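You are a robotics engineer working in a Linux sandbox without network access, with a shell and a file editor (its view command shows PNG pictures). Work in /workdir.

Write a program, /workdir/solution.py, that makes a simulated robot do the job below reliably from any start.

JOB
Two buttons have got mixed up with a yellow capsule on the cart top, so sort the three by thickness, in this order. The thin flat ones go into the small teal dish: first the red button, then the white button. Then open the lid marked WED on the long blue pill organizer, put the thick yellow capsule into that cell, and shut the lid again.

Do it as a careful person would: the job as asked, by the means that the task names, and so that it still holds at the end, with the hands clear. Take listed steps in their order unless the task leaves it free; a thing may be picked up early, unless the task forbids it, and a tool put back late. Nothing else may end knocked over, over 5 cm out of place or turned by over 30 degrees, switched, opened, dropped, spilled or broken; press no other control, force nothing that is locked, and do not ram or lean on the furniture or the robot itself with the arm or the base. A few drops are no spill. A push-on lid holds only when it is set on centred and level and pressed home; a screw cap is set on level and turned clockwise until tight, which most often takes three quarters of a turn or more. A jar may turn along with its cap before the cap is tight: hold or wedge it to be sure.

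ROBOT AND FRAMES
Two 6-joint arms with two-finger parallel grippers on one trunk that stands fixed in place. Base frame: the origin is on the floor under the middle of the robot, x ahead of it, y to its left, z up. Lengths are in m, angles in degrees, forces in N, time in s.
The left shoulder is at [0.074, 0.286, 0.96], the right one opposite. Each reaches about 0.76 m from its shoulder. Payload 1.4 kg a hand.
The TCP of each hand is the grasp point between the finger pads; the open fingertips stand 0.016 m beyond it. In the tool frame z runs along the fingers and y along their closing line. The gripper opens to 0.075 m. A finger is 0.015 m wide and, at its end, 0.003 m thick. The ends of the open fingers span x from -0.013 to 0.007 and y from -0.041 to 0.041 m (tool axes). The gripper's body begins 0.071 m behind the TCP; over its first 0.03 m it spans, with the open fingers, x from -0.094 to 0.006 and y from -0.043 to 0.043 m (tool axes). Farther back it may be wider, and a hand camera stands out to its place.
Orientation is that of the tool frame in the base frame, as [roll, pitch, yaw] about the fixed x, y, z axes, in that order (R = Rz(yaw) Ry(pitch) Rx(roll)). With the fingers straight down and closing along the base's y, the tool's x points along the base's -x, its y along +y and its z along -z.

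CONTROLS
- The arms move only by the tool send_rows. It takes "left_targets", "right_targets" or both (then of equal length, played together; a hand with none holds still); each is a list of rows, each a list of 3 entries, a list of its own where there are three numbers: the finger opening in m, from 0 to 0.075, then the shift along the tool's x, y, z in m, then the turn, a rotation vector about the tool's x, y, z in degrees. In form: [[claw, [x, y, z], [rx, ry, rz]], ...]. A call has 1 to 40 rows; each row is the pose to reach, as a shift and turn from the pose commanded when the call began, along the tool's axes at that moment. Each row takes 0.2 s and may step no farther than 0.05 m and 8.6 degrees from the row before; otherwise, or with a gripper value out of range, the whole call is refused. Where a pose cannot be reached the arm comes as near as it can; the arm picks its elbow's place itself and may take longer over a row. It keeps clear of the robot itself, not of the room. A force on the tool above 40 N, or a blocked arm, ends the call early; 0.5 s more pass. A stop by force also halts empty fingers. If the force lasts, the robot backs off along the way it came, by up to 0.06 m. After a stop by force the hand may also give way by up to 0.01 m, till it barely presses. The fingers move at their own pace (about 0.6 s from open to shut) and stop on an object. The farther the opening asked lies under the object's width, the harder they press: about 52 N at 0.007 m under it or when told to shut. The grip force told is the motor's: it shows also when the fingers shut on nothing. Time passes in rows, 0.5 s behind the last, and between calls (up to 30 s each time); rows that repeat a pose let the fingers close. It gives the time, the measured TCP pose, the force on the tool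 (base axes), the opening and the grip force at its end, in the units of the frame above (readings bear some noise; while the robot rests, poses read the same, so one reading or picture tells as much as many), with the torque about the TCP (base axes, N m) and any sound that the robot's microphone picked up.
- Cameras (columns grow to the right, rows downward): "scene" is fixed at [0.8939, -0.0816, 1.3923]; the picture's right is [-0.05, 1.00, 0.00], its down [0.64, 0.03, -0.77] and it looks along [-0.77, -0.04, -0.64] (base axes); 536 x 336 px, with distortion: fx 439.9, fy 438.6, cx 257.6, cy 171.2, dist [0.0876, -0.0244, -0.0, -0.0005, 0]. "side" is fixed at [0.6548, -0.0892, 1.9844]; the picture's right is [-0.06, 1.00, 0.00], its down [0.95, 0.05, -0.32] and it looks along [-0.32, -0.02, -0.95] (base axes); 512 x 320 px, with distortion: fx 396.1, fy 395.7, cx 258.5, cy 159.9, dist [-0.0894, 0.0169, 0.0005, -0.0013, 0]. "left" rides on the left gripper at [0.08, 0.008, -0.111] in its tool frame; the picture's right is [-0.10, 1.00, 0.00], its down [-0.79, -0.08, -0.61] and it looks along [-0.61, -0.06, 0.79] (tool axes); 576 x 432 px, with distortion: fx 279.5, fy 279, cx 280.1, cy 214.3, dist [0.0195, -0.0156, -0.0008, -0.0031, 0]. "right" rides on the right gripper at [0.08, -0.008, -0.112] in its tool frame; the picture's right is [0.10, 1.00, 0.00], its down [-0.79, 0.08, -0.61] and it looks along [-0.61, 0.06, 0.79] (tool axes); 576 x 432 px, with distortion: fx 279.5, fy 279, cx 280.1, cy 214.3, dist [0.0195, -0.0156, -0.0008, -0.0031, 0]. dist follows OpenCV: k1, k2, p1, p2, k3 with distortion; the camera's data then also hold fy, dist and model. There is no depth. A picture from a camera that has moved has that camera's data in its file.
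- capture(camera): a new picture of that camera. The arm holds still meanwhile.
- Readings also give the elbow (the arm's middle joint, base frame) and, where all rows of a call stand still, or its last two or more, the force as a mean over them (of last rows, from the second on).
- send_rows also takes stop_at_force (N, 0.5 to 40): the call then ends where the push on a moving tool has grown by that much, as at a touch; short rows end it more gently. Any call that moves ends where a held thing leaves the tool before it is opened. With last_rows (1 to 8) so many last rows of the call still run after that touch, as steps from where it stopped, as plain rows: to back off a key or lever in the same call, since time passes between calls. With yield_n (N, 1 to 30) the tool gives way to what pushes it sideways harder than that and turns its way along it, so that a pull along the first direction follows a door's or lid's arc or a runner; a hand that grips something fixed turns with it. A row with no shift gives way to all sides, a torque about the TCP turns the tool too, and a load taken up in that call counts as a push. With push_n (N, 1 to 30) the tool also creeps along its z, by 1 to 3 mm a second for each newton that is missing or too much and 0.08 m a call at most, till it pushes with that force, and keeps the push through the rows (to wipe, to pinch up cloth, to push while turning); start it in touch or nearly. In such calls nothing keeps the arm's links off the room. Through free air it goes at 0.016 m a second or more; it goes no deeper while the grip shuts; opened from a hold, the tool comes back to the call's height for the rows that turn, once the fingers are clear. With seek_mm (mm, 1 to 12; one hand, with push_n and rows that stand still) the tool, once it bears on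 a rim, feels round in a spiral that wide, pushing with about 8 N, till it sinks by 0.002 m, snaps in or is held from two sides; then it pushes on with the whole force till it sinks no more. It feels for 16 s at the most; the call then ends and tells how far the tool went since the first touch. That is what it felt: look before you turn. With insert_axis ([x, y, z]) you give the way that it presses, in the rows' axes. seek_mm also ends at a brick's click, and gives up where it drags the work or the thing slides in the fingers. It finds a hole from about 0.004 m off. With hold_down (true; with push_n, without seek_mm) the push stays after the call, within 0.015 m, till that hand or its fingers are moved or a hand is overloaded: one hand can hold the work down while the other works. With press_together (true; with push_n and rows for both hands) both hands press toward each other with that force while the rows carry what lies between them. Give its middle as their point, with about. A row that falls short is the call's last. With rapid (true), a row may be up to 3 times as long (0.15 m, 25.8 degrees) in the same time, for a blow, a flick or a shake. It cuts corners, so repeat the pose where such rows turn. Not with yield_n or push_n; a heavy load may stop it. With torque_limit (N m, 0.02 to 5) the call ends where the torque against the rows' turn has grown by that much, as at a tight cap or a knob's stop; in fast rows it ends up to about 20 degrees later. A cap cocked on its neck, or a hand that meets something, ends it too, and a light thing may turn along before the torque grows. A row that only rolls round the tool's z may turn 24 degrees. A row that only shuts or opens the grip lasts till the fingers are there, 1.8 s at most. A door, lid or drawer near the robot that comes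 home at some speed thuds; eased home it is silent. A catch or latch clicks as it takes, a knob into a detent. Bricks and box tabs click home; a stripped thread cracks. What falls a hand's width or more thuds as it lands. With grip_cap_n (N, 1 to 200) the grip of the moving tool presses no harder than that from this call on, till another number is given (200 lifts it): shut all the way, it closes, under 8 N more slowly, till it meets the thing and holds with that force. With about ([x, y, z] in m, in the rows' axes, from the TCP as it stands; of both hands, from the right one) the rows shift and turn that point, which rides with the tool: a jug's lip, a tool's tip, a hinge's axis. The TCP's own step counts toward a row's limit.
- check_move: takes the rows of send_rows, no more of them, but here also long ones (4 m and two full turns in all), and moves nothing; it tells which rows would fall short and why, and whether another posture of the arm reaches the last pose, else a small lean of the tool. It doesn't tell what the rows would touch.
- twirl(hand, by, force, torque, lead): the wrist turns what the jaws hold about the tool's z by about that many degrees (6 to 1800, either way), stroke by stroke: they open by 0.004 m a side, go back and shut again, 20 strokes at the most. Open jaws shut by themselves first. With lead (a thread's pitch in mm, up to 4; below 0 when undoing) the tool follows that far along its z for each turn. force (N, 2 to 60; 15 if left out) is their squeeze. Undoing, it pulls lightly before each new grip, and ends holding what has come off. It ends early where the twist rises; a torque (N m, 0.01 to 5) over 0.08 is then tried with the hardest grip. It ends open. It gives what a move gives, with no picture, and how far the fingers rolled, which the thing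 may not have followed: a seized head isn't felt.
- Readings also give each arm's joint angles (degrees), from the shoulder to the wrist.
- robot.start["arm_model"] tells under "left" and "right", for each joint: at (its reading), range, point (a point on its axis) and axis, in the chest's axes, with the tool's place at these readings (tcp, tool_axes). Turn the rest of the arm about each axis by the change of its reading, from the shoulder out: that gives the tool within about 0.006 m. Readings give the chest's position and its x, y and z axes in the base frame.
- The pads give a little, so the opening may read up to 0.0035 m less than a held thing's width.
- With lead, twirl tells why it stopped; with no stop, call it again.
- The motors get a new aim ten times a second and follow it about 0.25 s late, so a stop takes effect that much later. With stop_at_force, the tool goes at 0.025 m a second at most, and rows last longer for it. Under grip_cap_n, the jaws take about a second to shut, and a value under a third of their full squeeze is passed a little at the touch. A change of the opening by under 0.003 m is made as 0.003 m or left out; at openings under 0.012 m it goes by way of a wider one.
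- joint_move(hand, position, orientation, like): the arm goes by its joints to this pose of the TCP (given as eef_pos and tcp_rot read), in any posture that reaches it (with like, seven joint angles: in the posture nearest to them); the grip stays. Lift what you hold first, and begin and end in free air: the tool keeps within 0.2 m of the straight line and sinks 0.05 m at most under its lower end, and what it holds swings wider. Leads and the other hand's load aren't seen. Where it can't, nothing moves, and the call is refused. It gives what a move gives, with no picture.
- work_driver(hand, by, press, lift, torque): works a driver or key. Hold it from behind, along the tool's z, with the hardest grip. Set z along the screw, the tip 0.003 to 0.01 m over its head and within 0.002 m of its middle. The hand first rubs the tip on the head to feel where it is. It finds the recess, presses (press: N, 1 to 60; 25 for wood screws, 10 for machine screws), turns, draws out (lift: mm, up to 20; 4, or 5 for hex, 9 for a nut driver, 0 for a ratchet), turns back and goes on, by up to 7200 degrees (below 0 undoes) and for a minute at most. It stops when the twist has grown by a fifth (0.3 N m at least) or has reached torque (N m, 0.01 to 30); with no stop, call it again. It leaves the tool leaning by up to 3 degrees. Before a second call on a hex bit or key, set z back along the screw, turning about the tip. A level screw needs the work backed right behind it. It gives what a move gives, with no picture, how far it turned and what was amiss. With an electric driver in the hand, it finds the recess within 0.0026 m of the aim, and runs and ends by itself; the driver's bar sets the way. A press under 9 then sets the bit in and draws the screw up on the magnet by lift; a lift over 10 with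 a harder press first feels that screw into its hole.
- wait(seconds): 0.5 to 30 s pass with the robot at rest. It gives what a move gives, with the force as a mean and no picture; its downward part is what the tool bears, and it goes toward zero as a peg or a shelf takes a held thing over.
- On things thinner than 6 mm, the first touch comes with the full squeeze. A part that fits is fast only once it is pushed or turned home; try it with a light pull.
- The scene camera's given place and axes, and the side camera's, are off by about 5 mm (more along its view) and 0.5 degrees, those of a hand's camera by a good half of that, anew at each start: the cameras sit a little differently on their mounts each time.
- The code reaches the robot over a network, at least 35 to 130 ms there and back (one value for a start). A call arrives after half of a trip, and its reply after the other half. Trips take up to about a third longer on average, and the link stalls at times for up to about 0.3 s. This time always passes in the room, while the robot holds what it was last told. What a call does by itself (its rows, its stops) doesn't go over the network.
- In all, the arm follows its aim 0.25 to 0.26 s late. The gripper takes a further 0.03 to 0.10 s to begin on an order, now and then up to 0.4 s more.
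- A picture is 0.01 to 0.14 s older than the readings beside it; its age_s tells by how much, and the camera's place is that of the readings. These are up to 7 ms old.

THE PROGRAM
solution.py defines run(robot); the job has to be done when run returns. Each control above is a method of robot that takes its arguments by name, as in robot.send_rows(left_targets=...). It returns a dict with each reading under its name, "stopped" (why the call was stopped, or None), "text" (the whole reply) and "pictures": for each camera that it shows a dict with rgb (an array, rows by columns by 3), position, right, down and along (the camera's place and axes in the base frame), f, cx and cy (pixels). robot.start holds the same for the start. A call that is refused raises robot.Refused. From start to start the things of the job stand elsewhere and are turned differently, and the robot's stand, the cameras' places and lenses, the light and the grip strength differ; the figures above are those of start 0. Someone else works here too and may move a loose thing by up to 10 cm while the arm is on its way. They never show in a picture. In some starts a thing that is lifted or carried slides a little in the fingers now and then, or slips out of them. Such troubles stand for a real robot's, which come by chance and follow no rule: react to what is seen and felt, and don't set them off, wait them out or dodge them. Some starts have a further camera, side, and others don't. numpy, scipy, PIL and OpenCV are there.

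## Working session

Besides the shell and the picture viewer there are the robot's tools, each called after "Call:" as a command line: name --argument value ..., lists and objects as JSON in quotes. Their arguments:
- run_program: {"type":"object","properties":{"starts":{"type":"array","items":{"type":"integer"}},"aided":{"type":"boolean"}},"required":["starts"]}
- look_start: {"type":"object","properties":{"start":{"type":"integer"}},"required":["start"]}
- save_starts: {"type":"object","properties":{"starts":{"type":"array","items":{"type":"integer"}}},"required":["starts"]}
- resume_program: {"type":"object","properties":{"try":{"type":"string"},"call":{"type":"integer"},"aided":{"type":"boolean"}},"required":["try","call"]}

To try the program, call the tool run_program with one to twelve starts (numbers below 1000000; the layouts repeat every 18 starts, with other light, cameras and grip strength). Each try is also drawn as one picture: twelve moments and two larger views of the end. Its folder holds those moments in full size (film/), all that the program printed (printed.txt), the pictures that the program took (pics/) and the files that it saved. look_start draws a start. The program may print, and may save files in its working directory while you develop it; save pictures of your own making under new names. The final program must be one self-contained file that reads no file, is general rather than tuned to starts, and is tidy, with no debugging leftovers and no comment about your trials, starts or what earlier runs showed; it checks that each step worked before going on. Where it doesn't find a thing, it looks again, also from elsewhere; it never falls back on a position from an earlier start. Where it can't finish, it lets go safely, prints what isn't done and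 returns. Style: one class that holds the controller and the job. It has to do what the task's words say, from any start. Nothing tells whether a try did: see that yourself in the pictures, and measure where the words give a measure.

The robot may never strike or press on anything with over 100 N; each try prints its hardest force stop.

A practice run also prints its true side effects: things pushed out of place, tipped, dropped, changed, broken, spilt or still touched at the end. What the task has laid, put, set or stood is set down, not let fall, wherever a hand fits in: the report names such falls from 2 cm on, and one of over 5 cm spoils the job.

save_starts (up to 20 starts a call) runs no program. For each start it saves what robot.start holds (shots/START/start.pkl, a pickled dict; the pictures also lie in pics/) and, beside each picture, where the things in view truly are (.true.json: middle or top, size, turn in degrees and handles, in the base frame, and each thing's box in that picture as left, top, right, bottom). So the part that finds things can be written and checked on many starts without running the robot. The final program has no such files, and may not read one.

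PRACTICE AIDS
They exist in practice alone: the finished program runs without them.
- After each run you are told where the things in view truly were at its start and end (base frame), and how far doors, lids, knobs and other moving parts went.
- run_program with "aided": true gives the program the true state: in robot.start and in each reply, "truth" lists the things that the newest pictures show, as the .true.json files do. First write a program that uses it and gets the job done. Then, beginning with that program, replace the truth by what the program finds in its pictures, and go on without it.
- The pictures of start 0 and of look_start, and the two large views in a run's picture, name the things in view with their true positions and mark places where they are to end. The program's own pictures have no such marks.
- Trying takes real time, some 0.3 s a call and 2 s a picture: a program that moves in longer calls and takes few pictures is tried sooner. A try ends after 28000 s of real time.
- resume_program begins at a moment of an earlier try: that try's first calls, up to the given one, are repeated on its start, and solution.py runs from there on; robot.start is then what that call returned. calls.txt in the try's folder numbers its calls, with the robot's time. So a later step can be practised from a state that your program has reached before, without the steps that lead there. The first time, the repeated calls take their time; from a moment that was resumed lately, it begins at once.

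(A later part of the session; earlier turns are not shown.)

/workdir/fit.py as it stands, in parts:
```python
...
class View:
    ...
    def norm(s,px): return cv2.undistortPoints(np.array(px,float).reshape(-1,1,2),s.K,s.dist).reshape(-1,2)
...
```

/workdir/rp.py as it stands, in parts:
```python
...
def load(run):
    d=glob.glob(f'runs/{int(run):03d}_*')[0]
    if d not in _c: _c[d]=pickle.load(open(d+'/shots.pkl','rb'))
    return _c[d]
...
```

```bash
cd /workdir && cat src/dev.py exp/e6.py && cat src/b_vision.py
```

```text
import pickle, time
np.set_printoptions(precision=1, suppress=True, linewidth=200)
KEY = {RED: 'button', WHITE: 'button', CAPSULE: 'capsule', DISH: 'dish', ORGANIZER: 'organizer'}
def rays_px(v,r): return cv2.projectPoints(np.c_[r,np.ones(len(r))],np.zeros(3),np.zeros(3),v.matrix,v.dist)[0].reshape(-1,2)
def overlay(c,v,sc=2,gamma=0.7,title=''):
    im=(255*(np.clip(v.rgb,0,255)/255)**gamma).astype(np.uint8)[:,:,::-1]
    im=cv2.resize(im,None,fx=sc,fy=sc,interpolation=cv2.INTER_CUBIC)
    P=lambda px:np.round(((px+.5)*sc-.5)*16).astype(np.int32)
    for n,p in c.things.items():
        for s in c.solids(n,p,c.floor_under(n,p)):
            h=silhouette(s,v.position,v.axes)
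            if np.abs(h).max()<1.7: cv2.polylines(im,[P(rays_px(v,h))],True,(0,255,0) if n in v.found else (255,255,255),1,cv2.LINE_AA,4)
    R=[f.seen[0] for f in v.found.values()]+list(getattr(v,'tipdebug',[0,0,[]])[2])
    if v.camera in HANDS:
        a=c.arms[v.camera]
        for s in finger_solids(c.reading[v.camera+'_finger_gap'],FINGER[:2]):
            cv2.polylines(im,[P(rays_px(v,silhouette(s,a.camera_place,a.camera_axes)))],True,(255,255,0),1,cv2.LINE_AA,4)
    for r in R:
        for p in P(rays_px(v,r)): cv2.circle(im,tuple(map(int,p)),14,(255,0,255),-1,cv2.LINE_AA,4)
    cv2.putText(im,title,(4,40),0,1,(0,255,255),2)
    return im

class Spy:
    def __init__(s, robot):
        s.r, s.start, s.Refused, s.n, s.truth = robot, robot.start, robot.Refused, 0, robot.start.get('truth') or []
        s.keys = set()
    def __getattr__(s, k):
        def f(**kw):
            s.n += 1
            o = getattr(s.r, k)(**kw)
            s.truth = o.get('truth') or s.truth
            extra = [l for l in o['text'].split('\n') if l and not l.startswith(('left', 'right', 'time_s', 'chest')) or 'reach' in l]
            if k != 'capture' and (extra or o['stopped']): print(f'   #{s.n} |', o['stopped'], extra)
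            s.keys |= set(o)
            return o
        return f

class Dev(PillSorter):
    def __init__(self, robot):
        self.shots, self.moves = [], []
        super().__init__(Spy(robot))
    def true(self, key):
        return [t for t in self.robot.truth if t['name'].endswith(key)]
    def state(self):
        o, l = self.true('organizer'), self.true('wednesday lid')
        others = [(t['name'].split()[-2], t['now']) for t in self.true('day lid') if 'wednes' not in t['name'] and abs(t['now']) > 0.5]
        return f"org {[(t['centre'], t['yaw'], t['tilt']) for t in o]} lid {[t['now'] for t in l]} {others or ''}"
    def make_view(self, camera, picture):
        v = super().make_view(camera, picture); v.picture = picture
        return v
    def measure(self, view, *a, **k):
        import copy
        before = copy.deepcopy({k: v for k, v in self.__dict__.items() if k not in ('robot', 'shots', 'reading', 'moves')})
        before['reading'] = {k: v for k, v in self.reading.items() if k not in ('pictures', 'truth')}
        v = super().measure(view, *a, **k)
        n = self.robot.n
        self.shots.append((n, v.camera, v.picture, before, self.robot.truth, a))
        line = f'#{n} look {v.camera} err {self.error[v.camera]} {"A" if v.anchored else ""}'
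        off = np.zeros(2)
        o = self.true('organizer')
        if o and ORGANIZER in self.things: off = (self.things[ORGANIZER][:2] - o[0]['centre'][:2]) * 1000
        for name in v.found:
            T = self.true(KEY[name]); line += f' {name[:3]}'
            if T:
                t = min(T, key=lambda t: np.hypot(*(self.things[name][:2] - t['centre'][:2])))
                line += f"{(self.things[name][:2] - t['centre'][:2]) * 1000 - off * (name != ORGANIZER)}"
            else: line += f'{self.things[name] * [1000, 1000, 1]}'
        if hasattr(v, 'tipdebug'): line += f' tips {v.tipdebug[0]} {self.arms[v.camera].calibrated}'
        print(line)
        cv2.imwrite(f'o{n:03d}_{v.camera}.jpg', overlay(self, v, title=f'{n} {v.camera}'))
        return v
    def align(self, view):
        import copy
        before = copy.deepcopy({k: v for k, v in self.__dict__.items() if k not in ('robot', 'shots', 'reading', 'moves')})
        before['reading'] = {k: v for k, v in self.reading.items() if k not in ('pictures', 'truth')}
        ok = super().align(view); n = self.robot.n
        self.shots.append((n, view.camera, view.picture, before, self.robot.truth, 'align'))
        d = getattr(view, 'aligndebug', None)
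        print(f'#{n} glance {view.camera} {ok} err {self.error[view.camera]}', d and (len(d[0][0]), round(d[1], 2), d[2]))
        if d: view.found = {ORGANIZER: SimpleNamespace(seen=d[0])}
        cv2.imwrite(f'o{n:03d}_{view.camera}.jpg', overlay(self, view, title=f'{n} {view.camera}'))
        return ok
    def choose(self, hand, options, *a, **k):
        b = super().choose(hand, options, *a, **k)
        print('   plan', hand, b and {k: (round(float(v), 3) if np.isscalar(v) and not isinstance(v, str) else v) for k, v in vars(b).items() if k not in ('pose', 'hand', 'cost')})
        return b
    def bear(self, hand, force):
        ok = super().bear(hand, force)
        print(f"#{self.robot.n} bear {hand} {force} F {self.reading[hand+'_force']} tip {(self.tip(hand)-self.on_organizer(np.zeros(3)))*1000}", self.state())
        return ok
    def glide(self, hand, poses, *a, **k):
        ok = super().glide(hand, poses, *a, **k)
        p, R = self.pose(hand)
        print(f"#{self.robot.n} t={self.reading['time_s']} {hand} tip to {(poses[-1][0]+poses[-1][1]@TIP-self.top*UP)*1000} miss {(p-poses[-1][0])*1000} {np.linalg.norm(to_vector(R@poses[-1][1].T)):.1f}deg F {self.reading[hand+'_force']} {'' if ok else 'NOT OK'}")
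        return ok
    def send(self, hand, aims, **k):
        ok = super().send(hand, aims, **k)
        q = self.joint_angles(hand); qa = self.inverse(hand, self.arms[hand].aim, q)
        J = self.forward(hand, q)[2]
        self.moves.append((self.robot.n, hand, qa, q, np.array(self.reading[hand+'_joint angles']), np.r_[self.reading[hand+'_force'], self.reading[hand+'_ft_torque']], J, self.arms[hand].rising.copy()))
        return ok
    def grip(self, hand, *a, **k):
        r = super().grip(hand, *a, **k)
        print(f"#{self.robot.n} {hand} grip {a} -> {self.reading[hand+'_finger_gap']} {self.reading[hand+'_grasp_force']}")
        return r
    def dump(self):
        pickle.dump((self.robot.start, self.shots, self.moves), open('shots.pkl', 'wb'))
def run(robot):
    c = Dev(robot)
    try: job(c)
    finally:
        c.dump(); print('KEYS', [k for k in c.robot.keys if not k.startswith(('left','right','chest'))], 'calls', c.robot.n, 'cpu', round(time.process_time()))
def job(c):
    c.survey()
    c.sort_button(RED)
    c.sort_button(WHITE)
    c.use('left')
    c.search(ORGANIZER)
    print(c.undo_catch(), c.state())
    c.look('left',()); c.look('scene',())
    c.robot.wait(seconds=2); print(c.state())
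    c.glide('left',[shifted(c.pose('left'),np.array([-0.05,0,0.01]))],0.05); print(c.state())
    c.bear('right',-5*UP)
    c.glide('right',[shifted(c.pose('right'),np.array([0,-0.02,0.05]))],0.05); print(c.state())
    c.park('right')
    c.look_down(c.on_organizer([-0.05,0,0])); c.look('scene',()); print(c.state())

    # ---- Seeing ----

    def make_view(self, camera, picture):
        """A picture with its colours sorted and its camera where it is believed to be."""
        axes = np.array([picture["right"], picture["down"], picture["along"]], float).T
        view = SimpleNamespace(
            camera=camera, rgb=picture["rgb"].astype(np.float32), focal=picture["f"],
            matrix=np.array([[picture["f"], 0, picture["cx"]],
                             [0, picture.get("fy", picture["f"]), picture["cy"]], [0, 0, 1]], float),
            dist=np.array(picture.get("dist", np.zeros(5)), float),
            read_axes=Rotation.from_matrix(axes).as_matrix(),
            pivot=np.array(picture["position"], float), tool=np.eye(3), error=self.error[camera],
            found={}, anchored=False)
        if camera in HANDS:
            arm = self.arms[camera]
            view.tool = view.read_axes @ arm.camera_axes.T
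            view.pivot = view.pivot - view.tool @ arm.camera_given
        view.masks, view.scores = colours(view.rgb)
        view.clear = ~self.own_fingers(view)
        view.position, view.axes = self.camera_pose(view, self.error[camera])
        return view

    def own_fingers(self, view):
        """A generous mask of the gripper in its own camera's picture."""
        mask = np.zeros(view.rgb.shape[:2], np.uint8)
        if view.camera not in HANDS:
            return mask > 0
        arm, gap = self.arms[view.camera], self.reading[view.camera + "_finger_gap"]
        lens = SimpleNamespace(matrix=view.matrix, dist=view.dist, position=arm.camera_place, axes=arm.camera_axes)
        parts = finger_solids(gap, FINGER[:2]) + finger_solids(gap, FINGER[1:])
        for part in parts + [box((-0.094, 0.0), (-0.06, 0.06), (-0.071, -0.09))]:
            cv2.fillConvexPoly(mask, cv2.convexHull(to_pixels(lens, part).astype(np.int32)), 1)
        margin = 5 if arm.calibrated else 21
        return cv2.dilate(mask, np.ones((margin, margin))) > 0

    def camera_pose(self, view, error):
        """The camera's pose if its readings are off by this shift (mm) and turn."""
        tilt = from_vector(error[3:])
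        lever = view.tool @ self.arms[view.camera].camera_place if view.camera in HANDS else np.zeros(3)
        return view.pivot + error[:3] / 1000 + tilt @ lever, tilt @ view.read_axes

    def floor_under(self, name, place):
        return self.top + (DISH_FLOOR if name in SMALL and self.in_dish(place) else 0.0)

    def in_dish(self, place):
        return DISH in self.things and np.hypot(*(place[:2] - self.things[DISH][:2])) < 0.042

    def solids(self, name, place, floor):
        """A thing's convex parts at a place (x, y, yaw)."""
        parts = organizer_solids(self.cell_y, self.lid_angle) if name == ORGANIZER else [SOLIDS[name]]
        spin = from_vector(place[2] * UP)
        return [part @ spin.T + [place[0], place[1], floor] for part in parts]

    def blobs(self, view, name, least_area):
        """Masks of the patches of a thing's colour that could lie within reach, largest first."""
        count, labels, stats, middles = cv2.connectedComponentsWithStats(view.masks[name].astype(np.uint8))
        spots = on_level(view, to_rays(view, middles), self.top)
        return [labels == k for k in np.argsort(-stats[:, cv2.CC_STAT_AREA])
                if k and stats[k, cv2.CC_STAT_AREA] >= least_area
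                and 0.2 < spots[k, 0] < 0.8 and abs(spots[k, 1]) < 0.55]

    def fit_alone(self, view, name, seen, guess, freedom):
        """Fit one thing to what is seen of it. Its size may differ by the freedom, as if it lay
        at another height. Gives its place, that size, the rim's misfit and the fit's cost."""
        floor = self.floor_under(name, guess)

        def errors(values):
            middle = np.array([values[0] / 1000, values[1] / 1000, floor])
            solids = [middle + (solid - middle) * (1 + values[3] / 100)
                      for solid in self.solids(name, [middle[0], middle[1], values[2]], floor)]
            return misfit(view, seen, solids, view.position, view.axes)

        def residuals(values, width):
            return np.r_[soften(np.concatenate(errors(values)), width),
                         values[3] / (100 * freedom), (values[2] - guess[2]) / 100]

        values = np.r_[guess[:2] * 1000, guess[2], 0.0]
        for width in (20.0, 1.5):
            fit = least_squares(residuals, values, args=(width,), xtol=1e-5, ftol=1e-4, max_nfev=25)
            values = fit.x
        return SimpleNamespace(place=np.r_[values[:2] / 1000, values[2]], size=1 + values[3] / 100,
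                               seen=seen, error=np.abs(errors(values)[0]), cost=fit.cost)

    def perimeter(self, view, name, place):
        solid = np.concatenate(self.solids(name, place, self.floor_under(name, place)))
        hull = silhouette(solid, view.position, view.axes)
        return np.linalg.norm(np.roll(hull, 1, 0) - hull, axis=1).sum() * view.focal

    def trace_organizer(self, view):
        """What is seen of the organizer, and its blue pixels as points at the height of its lids."""
        blobs = self.blobs(view, ORGANIZER, 120)
        if not blobs:
            return None, None
        spots = [on_level(view, to_rays(view, np.argwhere(b)[::5, ::-1]), self.top + 0.02)[:, :2]
                 for b in blobs]
        near = [k for k, s in enumerate(spots) if np.hypot(*(s.mean(0) - spots[0].mean(0))) < 0.25]
        core = np.any([blobs[k] for k in near], 0)
        reach = 0.025 * view.focal / np.linalg.norm(view.position - [*spots[0].mean(0), self.top])
        walls = view.masks["bluish"] & view.clear & ~view.masks[DISH] & ~view.masks[RED]
        walls &= ndimage.distance_transform_edt(~core) < reach
        mask = ndimage.binary_propagation(core, mask=core | ndimage.binary_opening(walls))
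        rim = trace(mask, view.scores[ORGANIZER], view.masks["wood"] & view.clear)[::2]
        if len(rim) < 40:
            return None, None
        return evidence(view, rim, core), np.concatenate([spots[k] for k in near])

    def find_organizer(self, view):
        """Fit the organizer from where it last was, or anew if that is clearly better."""
        seen, spots = self.trace_organizer(view)
        if not seen:
            return None
        corners = cv2.boxPoints(cv2.minAreaRect(spots.astype(np.float32)))
        side = max(corners[1] - corners[0], corners[2] - corners[1], key=np.linalg.norm)
        guess = np.r_[corners.mean(0), np.degrees(np.arctan2(side[1], side[0])) % 180 - 90]
        fit = self.fit_alone(view, ORGANIZER, seen, guess, 0.01)
        if ORGANIZER in self.things:
            unmoved = self.fit_alone(view, ORGANIZER, seen, self.things[ORGANIZER], 0.01)
            fit = unmoved if unmoved.cost < 1.1 * fit.cost + 10 else fit
        along = np.r_[turn("z", fit.place[2])[:2, 1] * 0.01, 0]
        slid = [misfit(view, seen, self.solids(ORGANIZER, fit.place + way, self.top), view.position, view.axes)[0]
                for way in (along, -along)]
        at_ends = (fit.error < 2) & (np.minimum(*np.abs(slid)) > 2)
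        view.anchored = at_ends.sum() > 5
        if not view.anchored:
            if ORGANIZER not in self.things:
                return None
            fit.place[1] = self.things[ORGANIZER][1]
        return fit if np.percentile(fit.error, 70) < 4 else None

    def find_dish(self, view):
        blobs = self.blobs(view, DISH, 150)
        if not blobs:
            return None
        rim = trace(blobs[0], view.scores[DISH], view.masks["wood"] & view.clear)[::2]
        if len(rim) < 15:
            return None
        seen = evidence(view, rim, blobs[0])
        guess = np.r_[on_level(view, seen[1], self.top + DISH_HEIGHT).mean(0)[:2], 0]
        fit = self.fit_alone(view, DISH, seen, guess, 0.02)
        share = 2 * (fit.error < 2).sum() / self.perimeter(view, DISH, fit.place)
        return fit if share > 0.3 and abs(fit.size - 1) < 0.15 else None

    def spots_that_stand_out(self, view, name, score):
        """Points on the cart top where a thing's score peaks, with the scores in and around each."""
        middle = self.things[ORGANIZER]
        xs = np.arange(middle[0] - 0.24, middle[0] + 0.22, 0.0015)
        ys = np.arange(middle[1] - 0.45, middle[1] + 0.35, 0.0015)
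        points = grid(xs, ys, self.top + 0.004)
        flat = cv2.GaussianBlur(sample(view, np.maximum(score, -15), points), (0, 0), 1.2)
        span = 13 if name == CAPSULE else 23
        around = np.max([cv2.morphologyEx(flat, cv2.MORPH_OPEN, line) for line in LINES], 0)
        allowed = view.masks[RED] if name == RED else ~(view.masks[RED] | view.masks[ORGANIZER])
        lids = cv2.morphologyEx(view.masks[ORGANIZER].astype(np.uint8), cv2.MORPH_CLOSE, np.ones((9, 9)))
        rise = cv2.GaussianBlur(flat - around, (0, 0), span / 9)
        rise *= sample(view, allowed & (lids == 0), points) > 0.5
        peaks = np.argwhere((rise == ndimage.maximum_filter(rise, span)) & (rise > 8))
        peaks = sorted(map(tuple, peaks), key=lambda p: -rise[p])[:8]
        return [(points[p], flat[p], around[p]) for p in peaks]

    def find_small(self, view, name):
        """Look for a small thing by its colour's strength, and by its share, which shadows leave alone."""
        strength = cv2.GaussianBlur(view.scores[name], (0, 0), 0.8)
        share = 180 * strength / (cv2.GaussianBlur(view.rgb.max(2), (0, 0), 0.8) + 35)
        for smooth in (strength, share) if name == CAPSULE else (share, strength):
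            fits = [self.fit_small(view, name, smooth, *spot) for spot in self.spots_that_stand_out(view, name, smooth)]
            if any(fits):
                return max(filter(None, fits), key=lambda fit: fit.merit)
        return None

    def fit_small(self, view, name, smooth, point, inside, outside):
        """The fit to a spot's outline, if that has the colour, size and shape of a small thing."""
        column, row = np.round(to_pixels(view, point)).astype(int)
        radius = 0.0125 * view.focal / ((point - view.position) @ view.axes[:, 2])
        window = np.zeros(smooth.shape, np.uint8)
        cv2.circle(window, (int(column), int(row)), int(2.2 * radius + 3), 1, -1)
        mask = ndimage.binary_fill_holes((smooth > (inside + outside) / 2) & (window > 0))
        labels = cv2.connectedComponents(mask.astype(np.uint8), connectivity=4)[1]
        label = ndimage.map_coordinates(labels, [[row], [column]], order=0)[0]
        mask = labels == label
        if not label or not self.has_colour(name, view.rgb[mask].mean(0)):
            return None
        rim = trace(mask, view.scores[name], view.masks["wood"] | view.masks[DISH], np.clip(radius / 7, 1.5, 2.5))
        if len(rim) < 10:
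            return None
        spots = on_level(view, to_rays(view, np.argwhere(mask)[:, ::-1]), point[2])[:, :2]
        lengthwise = np.linalg.eigh(np.cov(spots.T))[1][:, 1]
        guess = np.r_[spots.mean(0), np.degrees(np.arctan2(lengthwise[1], lengthwise[0]))]
        fit = self.fit_alone(view, name, evidence(view, rim, mask), guess, 0.03)
        good = fit.error < 0.6 + radius / 40
        share = min(1.0, 1.1 * good.sum() / self.perimeter(view, name, fit.place))
        fit.merit = (inside - outside) * share * good.mean()
        view.debug.append((name, fit.place, fit.size, share, good.mean(), inside - outside))
        return fit if share > 0.42 and good.mean() > 0.6 and abs(fit.size - 1) < 0.15 else None

    @staticmethod
    def has_colour(name, rgb):
        red, green, blue = rgb
        if name == WHITE:
            return rgb.min() > 0.62 * rgb.max() and rgb.min() > 40
        if name == CAPSULE:
            return 0.52 * red < green < 1.05 * red and blue < 0.62 * green
        return green < 0.55 * red

    def adjust(self, view, found, doubt):
        """Fit the camera's error and the found things' places together to their outlines.
        A thing far from where it was last seen counts as moved."""
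        floors = [self.floor_under(name, fit.place) for name, fit in found.items()]
        scale = np.array([1000, 1000, 1])
        before = self.error[view.camera]

        def residuals(values, width):
            position, axes = self.camera_pose(view, values[:6])
            parts = [(values[:6] - before) / np.repeat(doubt, 3)]
            for (name, fit), floor, place in zip(found.items(), floors, values[6:].reshape(-1, 3)):
                error = misfit(view, fit.seen, self.solids(name, place / scale, floor), position, axes)
                trust = {ORGANIZER: 15, CAPSULE: 1.5}.get(name, 4)
                parts.append(soften(np.concatenate(error), width) * trust / np.sqrt(len(error[0])))
                shift = place - self.things.get(name, fit.place) * scale
                parts.append(soften(shift[:2] / 3, 2 * width) * (name in self.things))
                if name == ORGANIZER:
                    parts.append([soften(shift[2], 1.5), 0.0 if view.anchored else 10 * shift[1]])
                else:
                    parts.append([(place[2] - fit.place[2]) / 100])
            return np.concatenate(parts)

        values = np.r_[view.error, np.concatenate([fit.place * scale for fit in found.values()])]
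        for width in (4.0, 0.8):
            values = least_squares(residuals, values, args=(width,), xtol=1e-5, ftol=1e-4, max_nfev=20).x
        view.error = values[:6]
        view.position, view.axes = self.camera_pose(view, view.error)
        for fit, place in zip(found.values(), values[6:].reshape(-1, 3)):
            fit.place = place / scale

    def measure(self, view, names):
        """Update the camera's error and the places of the big things and these small ones."""
        view.debug = []
        doubt = (3.0, 1.0) if view.camera in self.aligned else (10.0, 4.0)
        if view.camera not in HANDS:
            doubt = (4.0, 0.4)
        found = {ORGANIZER: self.find_organizer(view), DISH: self.find_dish(view)}
        found = {name: fit for name, fit in found.items() if fit}
        if found:
            self.adjust(view, found, doubt)
        if ORGANIZER in found:
            self.things.setdefault(ORGANIZER, found[ORGANIZER].place)
            self.aligned.add(view.camera)
        if ORGANIZER in self.things:
            found.update({name: fit for name in names if (fit := self.find_small(view, name))})
        if found:
            self.adjust(view, found, doubt)
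        self.error[view.camera], view.found = view.error, found
        self.things.update({name: fit.place for name, fit in found.items()})
        if ORGANIZER in found:
            self.measure_room(view)
        return view

    def align(self, view):
        """Correct a hand camera's error across the organizer, from so near that its ends may be
        hidden. Tells whether the organizer still is where it was."""
        seen, before = self.trace_organizer(view)[0], view.error
        if not seen:
            return True
        solids = self.solids(ORGANIZER, self.things[ORGANIZER], self.top)

        def residuals(error, width):
            pixels = np.concatenate(misfit(view, seen, solids, *self.camera_pose(view, error)))
            return np.r_[soften(pixels, width) * 15 / np.sqrt(len(seen[0])),
                         (error - before) / [2.0, 0.3, 2.0, 0.7, 0.7, 0.7]]

        for width in (8.0, 0.8):
            view.error = least_squares(residuals, view.error, args=(width,), max_nfev=20).x
        view.position, view.axes = self.camera_pose(view, view.error)
        error = np.abs(misfit(view, seen, solids, view.position, view.axes)[0])
        view.aligndebug = seen, np.median(error), view.error - before
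        if np.median(error) > 2 or np.abs((view.error - before) / np.repeat([12, 5], 3)).max() > 1:
            return False
        self.error[view.camera] = view.error
        return True

    def measure_room(self, view):
        """Note how far to the left the cart top is seen to be bare. Mirrored wood looks darker."""
        x, y, _ = self.things[ORGANIZER]
        ys = y + np.arange(0, 0.43, 0.003)
        wood = sample(view, view.masks["wood"] * view.rgb[..., 0], grid(x + np.arange(0, 0.14, 0.005), ys, self.top))
        bare = (wood > 0.72 * np.percentile(wood[:, ys < y + BODY[1]], 85)).mean(0) > 0.2
        self.free_to = max(self.free_to, ys[np.argmin(np.r_[(bare | (ys < y + BODY[1] + 0.01))[:-1], False])])

    def measure_top(self, view):
        """Take the cart top's height from how long the organizer looks."""
        fit = self.find_organizer(view)
        if fit:
            size = self.fit_alone(view, ORGANIZER, fit.seen, fit.place, 1.0).size
            self.top = view.position[2] - (view.position[2] - self.top) / size

    def calibrate_camera(self, view):
        """Find the hand camera's true place on the hand from the open fingertips' outlines."""
        arm = self.arms[view.camera]
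        tips = finger_solids(arm.gap, FINGER[:2])
        red, _, blue = np.moveaxis(view.rgb, -1, 0)
        lit = 2 * red - blue
        tool = SimpleNamespace(matrix=view.matrix, dist=view.dist, position=arm.camera_place, axes=arm.camera_axes)
        outlines = []
        for tip in tips:
            end, root = to_pixels(tool, [tip[:4].mean(0), tip[4:].mean(0)])
            window = np.zeros(lit.shape, np.uint8)
            cv2.circle(window, tuple(int(v) for v in end), 55, 1, -1)
            smooth = cv2.GaussianBlur(lit, (0, 0), 0.8)
            level = np.percentile(smooth[window > 0], [4, 60])
            mask = (smooth < level @ [0.6, 0.4]) & ~view.masks[ORGANIZER] & ~view.masks[DISH] & (window > 0)
            labels = cv2.connectedComponents(cv2.morphologyEx(mask.astype(np.uint8), cv2.MORPH_OPEN, np.ones((2, 2))))[1]
            under = labels[int(root[1]), int(root[0]) - 12:int(root[0]) + 13]
            if not under.any():
                return
            mask = mask & ndimage.binary_dilation(labels == np.bincount(under[under > 0]).argmax())
            rim = trace(mask, -lit, view.masks["wood"] & (smooth > level.mean()))
            rim = rim[np.linalg.norm(rim - end, axis=1) < 45]
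            if len(rim) < 40:
                return
            outlines.append(rim[rim[:, 1] < rim[:, 1].min() + 28])
        rays = [to_rays(view, rim) for rim in outlines]

        def errors(shift):
            return [outline_error(r, [tip], arm.camera_given + shift / 1000, arm.camera_axes) * view.focal
                    for r, tip in zip(rays, tips)]

        shift = np.zeros(3)
        for width in (8.0, 0.8):
            shift = least_squares(lambda s: np.r_[soften(np.concatenate(errors(s)), width), s / 5], shift).x
        view.tipdebug = (shift, [(len(e), (np.abs(e) < 1).mean()) for e in errors(shift)], rays)
        if all((np.abs(e) < 1).sum() > 42 for e in errors(shift)) and np.abs(shift).max() < 12:
            arm.camera_place, arm.calibrated = arm.camera_given + shift / 1000, True
```

```bash
cd /workdir && grep -n "AT HOOK" -A60 runs/012_start6/printed.txt | cut -c1-330 | head -90
```

```text
118:   AT HOOK [-28.4  -4.3  15.5]
119-#97 bear left [0.4 0.  2. ] F [-1.1, 0.6, -0.2] tip [-18.   -6.3  43.5] org [([0.47, 0.198, 0.812], -90.0, 0)] lid [0.0] 
120-#98 bear left [0.7 0.  3.5] F [-1.7, -0.6, -1.5] tip [-17.6  -6.4  44. ] org [([0.471, 0.198, 0.812], -90.0, 0)] lid [0.0] 
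121-#99 bear left [1. 0. 5.] F [-2.5, 0.8, -6.9] tip [-17.2  -6.4  44.4] org [([0.471, 0.198, 0.812], -90.0, 0)] lid [0.1] 
122-#100 bear left [1.3 0.  6.5] F [-2.6, 0.2, -4.9] tip [-16.6  -6.   44.9] org [([0.471, 0.198, 0.812], -90.0, 0)] lid [0.1] 
123-#101 bear right [ -0.  -0. -19.] F [-1.9, -1.4, 19.5] tip [-18.  -45.3  28.4] org [([0.471, 0.198, 0.812], -90.0, 0)] lid [0.2] 
124-#102 bear left [1.6 0.  8. ] F [-1.8, 0.1, -9.7] tip [-15.7  -5.4  45.3] org [([0.471, 0.198, 0.812], -90.0, 0)] lid [0.2] 
125-#103 bear left [1.9 0.1 9.5] F [-3.0, -0.4, -10.1] tip [-14.4  -4.7  45.6] org [([0.472, 0.198, 0.812], -90.0, 0)] lid [0.2] 
126-   #104 | stopped in row 9 (right hand): the arm was blocked (hand on something outside); the commanded pose is now the measured one ['stops so far: 1', 'stopped in row 9 (right hand): the arm was blocked (hand on something outside); the commanded pose is now the measured one']
127-#104 bear right [ -0.  -0. -24.] F [3.8, 3.5, 3.0] tip [-15.  -37.8  32.6] org [([0.474, 0.203, 0.812], -90.0, 0)] lid [-0.0] 
128-   #105 | None ['stops so far: 1']
129-#105 bear left [ 2.2  0.1 11. ] F [-1.1, -0.2, -3.2] tip [-14.5  -4.2  42.1] org [([0.474, 0.203, 0.812], -90.0, 0)] lid [-0.0] 
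130-   #106 | None ['stops so far: 1']
131-#106 bear left [ 2.5  0.1 12.5] F [-1.8, 0.2, -4.7] tip [-11.   -4.5  42.8] org [([0.476, 0.202, 0.812], -92.0, 0)] lid [0.0] 
132-   #107 | stopped in row 40 (right hand): the arm was blocked (hand on something outside); the commanded pose is now the measured one ['stops so far: 2', 'stopped in row 40 (right hand): the arm was blocked (hand on something outside); the commanded pose is now the measured one']
133-#107 bear right [ -0.  -0. -29.] F [1.3, 0.7, 1.5] tip [-11.2 -36.4  32.1] org [([0.477, 0.205, 0.812], -92.0, 0)] lid [-0.0] 
134-   #108 | None ['stops so far: 2']
135-#108 bear left [ 2.8  0.1 14. ] F [-1.1, 0.5, -5.6] tip [-9.5 -7.3 40.4] org [([0.479, 0.205, 0.812], -92.0, 0)] lid [-0.0] 
136-   #109 | None ['stops so far: 2']
137-#109 bear left [ 3.1  0.1 15.5] F [-3.1, 1.9, 0.6] tip [-4.9 -8.3 42.4] org [([0.483, 0.203, 0.812], -93.0, 0)] lid [-0.0] 
138-   #110 | stopped in row 40 (right hand): the arm was blocked (hand on something outside); the commanded pose is now the measured one ['stops so far: 3', 'stopped in row 40 (right hand): the arm was blocked (hand on something outside); the commanded pose is now the measured one']
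139-#110 bear right [ -0.  -0. -34.] F [-0.5, 0.2, 0.8] tip [ -6.2 -34.7  31.3] org [([0.485, 0.207, 0.812], -93.0, 0)] lid [-0.0] 
140-   #111 | None ['stops so far: 3']
141-#111 bear left [ 3.4  0.1 17. ] F [-3.1, 0.6, 1.0] tip [-1.5 -9.5 41.9] org [([0.487, 0.206, 0.812], -94.0, 0)] lid [-0.0] 
142-   #112 | None ['stops so far: 3']
143-#112 bear left [ 3.7  0.1 18.5] F [-3.1, 0.5, -0.6] tip [  3.1 -11.   42.2] org [([0.492, 0.204, 0.812], -95.0, 0)] lid [-0.0] 
144-   #113 | None ['stops so far: 3']
145-#113 bear left [ 4.   0.1 20. ] F [-3.3, 2.2, -2.1] tip [  9.9 -12.9  43.2] org [([0.5, 0.199, 0.812], -100.0, 0)] lid [-0.0] 
146-   #114 | stopped in row 40 (right hand): the arm was blocked (hand on something outside); the commanded pose is now the measured one ['stops so far: 4', 'stopped in row 40 (right hand): the arm was blocked (hand on something outside); the commanded pose is now the measured one']
147-#114 bear right [ -0.  -0. -36.] F [-1.5, -0.6, 2.2] tip [  1.2 -38.5  30.5] org [([0.501, 0.199, 0.812], -100.0, 0)] lid [-0.0] 
148-   #115 | None ['stops so far: 4']
149-#115 bear left [ 4.3  0.1 21.5] F [-4.2, 0.7, 3.3] tip [ 14.1 -17.8  41.1] org [([0.506, 0.198, 0.812], -101.0, 0)] lid [-0.0] 
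150-   #116 | None ['stops so far: 4']
151-#116 bear left [ 4.6  0.1 23. ] F [-3.1, 1.7, -0.3] tip [ 21.9 -21.5  41.9] org [([0.514, 0.193, 0.812], -103.0, 0)] lid [-0.0] 
152-   #117 | None ['stops so far: 4']
153-#117 bear left [ 4.9  0.1 24.5] F [-2.7, 2.0, 1.3] tip [ 32.3 -24.8  43.6] org [([0.527, 0.186, 0.812], -109.0, 1)] lid [-0.0] 
154-   #118 | None ['stops so far: 4']
155-#118 bear left [ 5.2  0.2 26. ] F [0.0, 1.2, 0.0] tip [ 56.1 -33.4  67.1] org [([0.548, 0.17, 0.822], -121.0, 25)] lid [-0.0] 
156-   RELEASE at 26.0
157-True org [([0.548, 0.17, 0.822], -121.0, 25)] lid [-0.0] 
158-#119 look left err [-7.2  4.  -0.6 -2.  -1.4  1.4] 
159-#120 look scene err [ 1.6 -0.9  4.5  0.3  0.1  0.1] A org[-10.1   8.8] dis[ 3.7 -4.3]
160-   #121 | None ['stops so far: 4']
161-org [([0.548, 0.17, 0.822], -121.0, 25)] lid [-0.0] 
162-   #122 | None ['stops so far: 4']
163-#122 t=286.0 left tip to [473.7 167.2  77.1] miss [-31.9   9.2 -54.9] 12.0deg F [6.2, -0.1, 2.0] 
164-org [([0.538, 0.17, 0.812], -121.0, 0)] lid [-0.0] 
165-   #123 | None ['stops so far: 4']
166-#123 bear right [-0. -0. -5.] F [-5.4, -4.6, 2.3] tip [-81.6 -43.6   4.1] org [([0.539, 0.169, 0.812], -120.0, 0)] lid [-0.0] 
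167-   #124 | None ['stops so far: 4']
168-#124 t=291.7 right tip to [456.3 115.2  54.1] miss [ -5.3 -11.6 -11.8] 4.1deg F [1.4, 1.6, -1.3] 
169-org [([0.539, 0.169, 0.812], -120.0, 0)] lid [-0.0] 
170-   #125 | None ['stops so far: 4']
171-   #126 | None ['stops so far: 4']
172-#126 t=301.8 right tip to [ 260. -280.  150.] miss [-0.3 -1.8 18.3] 3.0deg F [2.3, 0.0, 1.3] 
173-   plan left {'gap': 0.05, 'room': 0.096, 'merit': 12.0, 'left_over': 16.753}
174-   #127 | None ['stops so far: 4']
175-   #128 | None ['stops so far: 4']
176-#128 t=314.7 left tip to [475.2 204.7 120. ] miss [ -48.7   -6.6 -110.3] 23.9deg F [-5.0, -1.3, 2.8] 
177-#129 look left err [-5.   4.4 -5.6 -1.2 -1.6  1.8] A org[-4.7  6.4] cap[2.  0.9]
178-#130 look scene err [ 0.8  0.7  0.3  0.2  0.1 -0.1] A org[-5.1  5. ] dis[-0.4 -0.2]
```

```bash
cd /workdir && for s in 9 3; do echo == $s; grep -n "AT HOOK" -B14 -A34 runs/012_start$s/printed.txt | grep -v "None \['stops" | cut -c1-190 | head -44; done
```

```text
== 9
94-#72 t=175.4 right tip to [410.3  81.1  55.6] miss [-0.5  0.2  1.5] 0.3deg F [-0.3, 0.5, 1.2] 
95-#73 glance right True err [-4.3  3.6 -1.8 -0.  -4.2 -2.6] (182, np.float64(0.09), array([-2.6, -0. , -0.8, -0.4,  0.4, -0.3]))
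96-#74 t=177.4 right tip to [410.3  81.1  37.6] miss [-0.4  0.1  1.1] 0.4deg F [-0.8, -0.1, 0.9] 
97-#75 t=179.5 right tip to [410.3  81.1  25.6] miss [0.8 1.1 6. ] 0.6deg F [0.6, 0.9, 4.6] 
98-#76 bear right [-0. -0. -8.] F [-1.5, -1.4, 9.9] tip [-18.  -40.9  30. ] org [([0.427, 0.121, 0.812], -90.0, 0)] lid [-0.0] 
99-#77 bear right [ -0.  -0. -14.] F [-2.4, -2.1, 16.1] tip [-17.8 -41.9  28.7] org [([0.427, 0.121, 0.812], -90.0, 0)] lid [-0.0] 
100-#78 look left err [  0.    6.1 -10.6   1.7   0.6   0.3] A org[-2.2  2.3]
101-#79 t=189.2 left tip to [384.2 118.5  47.2] miss [3.3 1.8 1.6] 0.7deg F [-1.7, -0.1, 2.1] 
102-#80 t=190.7 left tip to [384.2 118.5  47.2] miss [ 0.8 -0.3  0.4] 0.4deg F [1.0, -1.1, 2.8] 
103-#81 glance left True err [  1.    6.1 -12.    1.5   0.8   0.3] (237, np.float64(0.13), array([ 1. , -0. , -1.4, -0.2,  0.1,  0.1]))
104-#82 t=192.5 left tip to [390.2 118.5  41.2] miss [-1.4 -1.5  0.9] 0.4deg F [-1.2, 0.0, 2.4] 
105-#83 t=194.0 left tip to [390.2 118.5  41.2] miss [ 0.2 -0.1  0.1] 0.4deg F [-1.2, 0.2, 1.9] 
106-#84 t=196.4 left tip to [406.2 118.5  37.7] miss [ 0.3 -0.2  1.2] 0.6deg F [-1.5, 0.8, 4.0] 
107-#85 glance left True err [  0.6   6.1 -12.5   1.5   0.5   0.3] (244, np.float64(0.16), array([-0.4, -0. , -0.4, -0. , -0.3,  0. ]))
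108:   AT HOOK [-27.8  -4.5  15.3]
109-#86 bear left [ 0.4 -0.   2. ] F [-1.1, 1.2, -3.5] tip [-18.   -5.8  40.2] org [([0.427, 0.121, 0.812], -90.0, 0)] lid [-0.0] 
110-#87 bear left [ 0.7 -0.   3.5] F [-3.4, 0.4, -1.2] tip [-17.4  -8.2  45.4] org [([0.427, 0.121, 0.812], -90.0, 0)] lid [0.0] 
111-#88 bear left [ 1. -0.  5.] F [-1.3, 0.3, -3.7] tip [-17.3  -8.1  46. ] org [([0.427, 0.121, 0.812], -90.0, 0)] lid [0.1] 
112-#89 bear left [ 1.3 -0.   6.5] F [-2.4, 0.3, -8.9] tip [-16.8  -7.8  46.8] org [([0.427, 0.121, 0.812], -90.0, 0)] lid [0.1] 
113-#90 bear right [ -0.  -0. -19.] F [-2.6, -3.5, 21.4] tip [-14.  -42.7  27.7] org [([0.427, 0.122, 0.812], -90.0, 0)] lid [0.1] 
114-#91 bear left [ 1.6 -0.   8. ] F [-2.7, 0.7, -8.8] tip [-16.1  -7.8  46.7] org [([0.427, 0.122, 0.812], -90.0, 0)] lid [0.1] 
115-#92 bear left [ 1.9 -0.   9.5] F [-3.2, 2.1, -9.3] tip [-15.5  -7.1  47.2] org [([0.427, 0.122, 0.812], -90.0, 0)] lid [0.1] 
116-#93 bear right [ -0.  -0. -24.] F [-1.3, -1.8, 26.3] tip [-15.9 -45.6  21.5] org [([0.427, 0.122, 0.812], -90.0, 0)] lid [0.1] 
117-#94 bear left [ 2.2 -0.  11. ] F [-4.9, 0.5, -6.0] tip [-14.7  -6.6  47.4] org [([0.428, 0.122, 0.812], -90.0, 0)] lid [0.1] 
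118-#95 bear left [ 2.5 -0.  12.5] F [-3.2, 0.5, -12.6] tip [-12.2  -5.1  47.8] org [([0.43, 0.123, 0.812], -91.0, 0)] lid [0.2] 
119-   #96 | stopped in row 8 (right hand): the arm was blocked (hand on something outside); the commanded pose is now the measured one ['stops so far: 1', 'stopped in row 8 (right hand): th
120-#96 bear right [ -0.  -0. -29.] F [-2.0, -0.9, 1.8] tip [-11.5 -36.7  31.5] org [([0.43, 0.124, 0.812], -91.0, 0)] lid [-0.0] 
122-#97 bear left [ 2.8 -0.  14. ] F [-2.3, 1.5, -1.6] tip [-12.7  -5.2  41.1] org [([0.43, 0.124, 0.812], -91.0, 0)] lid [-0.0] 
124-#98 bear left [ 3.1 -0.  15.5] F [-1.2, 2.4, -2.9] tip [-8.9 -6.1 42.8] org [([0.434, 0.123, 0.812], -92.0, 0)] lid [0.0] 
125-   #99 | stopped in row 40 (right hand): the arm was blocked (hand on something outside); the commanded pose is now the measured one ['stops so far: 2', 'stopped in row 40 (right hand): 
126-#99 bear right [ -0.  -0. -34.] F [-1.7, -1.4, 2.0] tip [ -7.9 -35.8  31. ] org [([0.434, 0.126, 0.812], -92.0, 0)] lid [-0.0] 
128-#100 bear left [ 3.4 -0.  17. ] F [-1.2, 1.2, -1.2] tip [-7.3 -7.8 41.3] org [([0.436, 0.126, 0.812], -92.0, 0)] lid [-0.0] 
130-#101 bear left [ 3.7 -0.  18.5] F [-1.7, 1.3, -4.7] tip [-2.7 -8.6 42.6] org [([0.441, 0.124, 0.812], -94.0, 0)] lid [-0.0] 
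132-#102 bear left [ 4. -0. 20.] F [-1.2, 3.5, -3.7] tip [  2.3 -10.7  43.3] org [([0.447, 0.121, 0.812], -96.0, 0)] lid [-0.0] 
133-   #103 | stopped in row 40 (right hand): the arm was blocked (hand on something outside); the commanded pose is now the measured one ['stops so far: 3', 'stopped in row 40 (right hand):
134-#103 bear right [ -0.  -0. -36.] F [-1.1, -1.4, 3.9] tip [  0.6 -36.2  30.4] org [([0.448, 0.124, 0.812], -96.0, 0)] lid [-0.0] 
136-#104 bear left [ 4.3 -0.  21.5] F [-2.9, 2.0, 2.3] tip [  3.7 -11.7  40.5] org [([0.45, 0.123, 0.812], -96.0, 0)] lid [-0.0] 
138-#105 bear left [ 4.6 -0.  23. ] F [-2.9, 2.6, 1.9] tip [  8.7 -14.5  42.3] org [([0.455, 0.122, 0.812], -98.0, 0)] lid [-0.0] 
140-#106 bear left [ 4.9 -0.  24.5] F [-2.6, 2.8, 1.1] tip [ 13.3 -16.1  42.9] org [([0.461, 0.119, 0.812], -99.0, 0)] lid [-0.0] 
142-#107 bear left [ 5.2 -0.  26. ] F [-3.0, 3.2, -1.1] tip [ 19.5 -18.2  43.7] org [([0.468, 0.115, 0.812], -102.0, 0)] lid [-0.0] 
== 3
97-#75 glance right True err [ 0.2 -0.4 -4.5 -4.1 -1.4  0.1] (217, np.float64(0.16), array([ 4.5, -0. , -5.8, -0.6, -0.1, -1.1]))
98-#76 t=186.6 right tip to [481.3 -19.1  37.6] miss [ 0.1 -0.2 -1.2] 0.6deg F [-0.3, 0.0, 1.9] 
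99-#77 t=188.6 right tip to [481.3 -19.1  25.6] miss [1.7 2.1 7.4] 0.7deg F [3.1, 0.4, 4.6] 
100-#78 bear right [-0. -0. -8.] F [-2.5, -0.8, 9.0] tip [-15.6 -41.6  31.1] org [([0.501, 0.022, 0.812], -90.0, 0)] lid [-0.0] 
101-#79 bear right [ -0.  -0. -14.] F [-1.2, -0.4, 15.4] tip [-16.4 -42.3  29.2] org [([0.501, 0.022, 0.812], -90.0, 0)] lid [-0.0] 
102-#80 look left err [-8.2  1.5  4.1  1.5 -1.  -2.8] A org[ 1.3 -0.4]
103-#81 t=197.0 left tip to [461.7  16.3  47.2] miss [ 0.3 -0.2 -0.8] 0.4deg F [-2.2, 1.6, 2.6] 
104-#82 glance left True err [-9.1  1.4  5.3  1.8 -1.4 -2.8] (237, np.float64(0.14), array([-0.9, -0. ,  1.1,  0.3, -0.4, -0. ]))
105-#83 t=198.8 left tip to [467.7  16.4  41.2] miss [-0.2  0.7  0.8] 0.4deg F [-2.9, 0.9, 2.5] 
106-#84 t=200.4 left tip to [467.7  16.4  41.2] miss [ 1.2 -0.2  0.5] 0.5deg F [-2.2, 0.9, 1.3] 
107-#85 t=201.9 left tip to [467.7  16.4  41.2] miss [-0.3  1.3 -2.5] 0.7deg F [0.7, -0.6, 0.1] 
108-#86 t=203.5 left tip to [467.7  16.4  41.2] miss [-1.1 -0.1 -0.8] 0.2deg F [1.7, -1.0, -1.3] 
109-#87 t=205.9 left tip to [483.7  16.6  37.7] miss [ 0.1 -1.   3.2] 0.7deg F [-1.7, 1.1, 1.7] 
110-#88 glance left True err [-8.7  1.4  5.6  1.9 -1.6 -2.6] (248, np.float64(0.15), array([ 0.4, -0.1,  0.3,  0.1, -0.2,  0.2]))
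111:   AT HOOK [-27.1  -5.6  18.1]
112-#89 bear left [0.4 0.  2. ] F [-3.0, 0.6, -2.8] tip [-17.5  -7.2  43.1] org [([0.501, 0.022, 0.812], -90.0, 0)] lid [-0.0] 
113-#90 bear left [0.7 0.  3.5] F [-3.3, 1.3, -2.9] tip [-17.3  -9.6  46.2] org [([0.501, 0.022, 0.812], -90.0, 0)] lid [0.0] 
114-#91 bear left [1. 0. 5.] F [-2.5, 0.9, -4.0] tip [-16.7  -9.7  46.7] org [([0.501, 0.022, 0.812], -90.0, 0)] lid [0.1] 
115-#92 bear left [1.3 0.  6.5] F [-2.9, 0.3, -7.1] tip [-16.6  -9.4  47.4] org [([0.501, 0.022, 0.812], -90.0, 0)] lid [0.1] 
116-#93 bear right [ -0.  -0. -19.] F [-1.8, -1.6, 21.0] tip [-20.1 -41.6  27.6] org [([0.501, 0.022, 0.812], -90.0, 0)] lid [0.1] 
117-#94 bear left [1.6 0.  8. ] F [-1.9, 0.4, -9.8] tip [-16.   -9.1  47.9] org [([0.501, 0.022, 0.812], -90.0, 0)] lid [0.2] 
118-#95 bear left [1.9 0.  9.5] F [-1.0, -0.4, -9.9] tip [-15.6  -8.7  48.2] org [([0.501, 0.022, 0.812], -90.0, 0)] lid [0.2] 
119-#96 bear right [ -0.  -0. -24.] F [-1.6, -2.2, 26.2] tip [-22.4 -43.3  23.5] org [([0.501, 0.022, 0.812], -90.0, 0)] lid [0.2] 
120-#97 bear left [ 2.2  0.  11. ] F [-1.6, 0.1, -11.7] tip [-14.8  -8.3  49.8] org [([0.502, 0.022, 0.812], -90.0, 0)] lid [1.4] 
121-#98 bear left [ 2.5  0.  12.5] F [0.6, -1.0, 0.5] tip [ 16.  -13.8 138.1] org [([0.504, 0.022, 0.812], -90.0, 0)] lid [67.5] 
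122-   RELEASE at 12.5
123-True org [([0.504, 0.022, 0.812], -90.0, 0)] lid [67.5] 
124-#99 look left err [-11.    2.7  10.2   0.5  -1.4  -2.7] A org[  1.7 -16.2]
125-#100 look scene err [ 0.7 -0.8  1.1  0.  -0.3 -0.1] A org[-0.7 -0. ] dis[ 3.8 -0.4]
126-org [([0.504, 0.022, 0.812], -90.0, 0)] lid [67.4] 
127-#102 t=229.3 left tip to [466.    9.  152.7] miss [-0.6  0.4 -3.4] 0.7deg F [3.2, -2.0, -0.6] 
128-org [([0.504, 0.022, 0.812], -90.0, 0)] lid [67.4] 
129-#103 bear right [-0. -0. -5.] F [0.0, -0.8, 9.3] tip [-17.4 -39.9  31.9] org [([0.504, 0.022, 0.812], -90.0, 0)] lid [67.4] 
130-#104 t=237.4 right tip to [485.9 -37.9  81.9] miss [ 0.6  1.1 -1.3] 0.2deg F [0.1, 0.9, -2.0] 
131-org [([0.504, 0.022, 0.812], -90.0, 0)] lid [67.3] 
132-#105 t=244.8 right tip to [ 260. -280.  150.] miss [-0.3  0.3  0.7] 0.9deg F [2.0, 0.1, 1.0] 
133-   plan left {'gap': 0.05, 'room': 0.099, 'merit': 12.0, 'left_over': 6.907}
134-#107 t=257.1 left tip to [433.3  21.1 120. ] miss [-0.5 -1.8  2.6] 0.7deg F [-6.1, 2.2, -2.3] 
135-#108 look left err [-6.9 -1.2  1.2 -1.7 -1.2 -2.5] A org[-2.7  3.2] dis[ 4.2 -1.9] red[ 5.2 -3.5] whi[ 5.7 -3.9] cap[-0.3 -1.2]
136-#109 look scene err [-0.8 -0.2  1.5  0.2 -0.3 -0.1] A org[-2.1  2.9] dis[ 3.8 -1.5]
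137-org [([0.504, 0.022, 0.812], -90.0, 0)] lid [67.3] 
138-KEYS ['text', 'taken', 'time_s', 'truth', 'pictures', 'stopped'] calls 109 cpu 22
```

```bash
cd /workdir && cat > t5.py <<'EOF'
import pickle,sys,numpy as np
np.set_printoptions(precision=1,suppress=True,linewidth=200)
K=np.array([1.4,1.4,1.4,.35,.2,.2])
for run,ns,fs in (('012_start6',(96,101),(19,24)),('012_start9',(77,90,93),(24,29)),('012_start3',(79,93,96),(24,29))):
    st,shots,moves=pickle.load(open(f'runs/{run}/shots.pkl','rb'))
    for n,hand,qa,q,qr,F,J,rising in moves:
        if n in ns and hand=='right':
            d=np.radians(qa-q)
            print(run,n,'q',q,'dq',qa-q,'cart',(J@d)[:3]*1000,'rot',np.degrees(np.linalg.norm((J@d)[3:])).round(1),'F',F[:3])
            last=J
    for f in fs:
        t=last[:3].T@[0,0,-f]; d=t/K
        print('   ',f,'torque',t,'dq',d,'cart',(last@np.radians(d))[:3]*1000,np.degrees(np.linalg.norm((last@np.radians(d))[3:])).round(1))
EOF
python3 t5.py; cat runs/012_start6/calls.txt | sed -n 100,108p | cut -c1-200; grep -o "hardest[^\n]*" runs/012_start6/*.txt | head
```

```text
012_start6 101 q [ 43.   63.4  44.7  43.8  66.4 -30. ] dq [-0.   8.1  3.6  5.5  4.1 -0.3] cart [ -30.7  -44.8 -110.7] rot 17.5 F [-1.9 -1.4 19.5]
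    19 torque [ 0.  10.7  6.2  1.5  0.8 -0.1] dq [ 0.   7.7  4.5  4.2  3.9 -0.3] cart [ -29.6  -42.8 -109.7] 16.7
    24 torque [ 0.  13.6  7.9  1.9  1.  -0.1] dq [ 0.   9.7  5.6  5.3  4.9 -0.4] cart [ -37.4  -54.  -138.6] 21.1
012_start9 77 q [ 39.5  43.4  81.   30.   60.1 -39.9] dq [ 0.2  5.7  3.   3.8  4.  -0.3] cart [-26.1 -34.  -72.7] rot 13.0 F [-2.4 -2.1 16.1]
012_start9 90 q [ 39.4  43.4  81.4  29.5  59.9 -40. ] dq [ 0.1  7.4  4.2  4.7  5.2 -0.4] cart [-33.8 -45.3 -96.1] rot 16.9 F [-2.6 -3.5 21.4]
012_start9 93 q [ 39.3  43.6  82.4  28.9  59.9 -39.9] dq [ 0.1  8.8  4.9  5.8  6.5 -0.5] cart [ -40.7  -55.6 -113. ] rot 20.3 F [-1.3 -1.8 26.3]
    24 torque [ 0.  11.6  7.2  1.6  1.3 -0.1] dq [ 0.   8.3  5.2  4.6  6.4 -0.4] cart [ -37.1  -53.4 -108.5] 19.0
    29 torque [ 0.  14.   8.7  2.   1.5 -0.1] dq [ 0.  10.   6.2  5.6  7.7 -0.5] cart [ -44.9  -64.6 -131.1] 23.0
012_start3 79 q [ 24.6  42.1  82.5  32.8  53.1 -52.9] dq [ 0.   5.4  3.2  3.2  4.7 -0.1] cart [-29.1 -27.2 -70. ] rot 12.6 F [-1.2 -0.4 15.4]
012_start3 93 q [ 24.5  41.8  83.5  31.7  53.1 -52.9] dq [ 0.1  7.3  3.7  4.7  6.5 -0. ] cart [-38.8 -35.8 -92.7] rot 17.0 F [-1.8 -1.6 21. ]
012_start3 96 q [ 24.4  41.8  84.3  31.2  53.1 -52.8] dq [ 0.1  8.7  4.8  5.3  8.1 -0.2] cart [ -47.3  -44.5 -112.2] rot 20.4 F [-1.6 -2.2 26.2]
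    24 torque [ 0.  11.3  7.1  1.5  1.6 -0. ] dq [ 0.   8.1  5.1  4.3  8.  -0.2] cart [ -43.8  -43.4 -107.1] 19.2
    29 torque [ 0.  13.7  8.6  1.8  1.9 -0. ] dq [ 0.   9.8  6.1  5.2  9.6 -0.2] cart [ -52.9  -52.4 -129.4] 23.1
100 227.3 s send_rows
101 229.8 s send_rows
102 231.3 s send_rows
103 232.7 s send_rows
104 235.5 s send_rows
105 236.5 s send_rows
106 238.3 s send_rows
107 247.3 s send_rows
108 248.7 s send_rows
```

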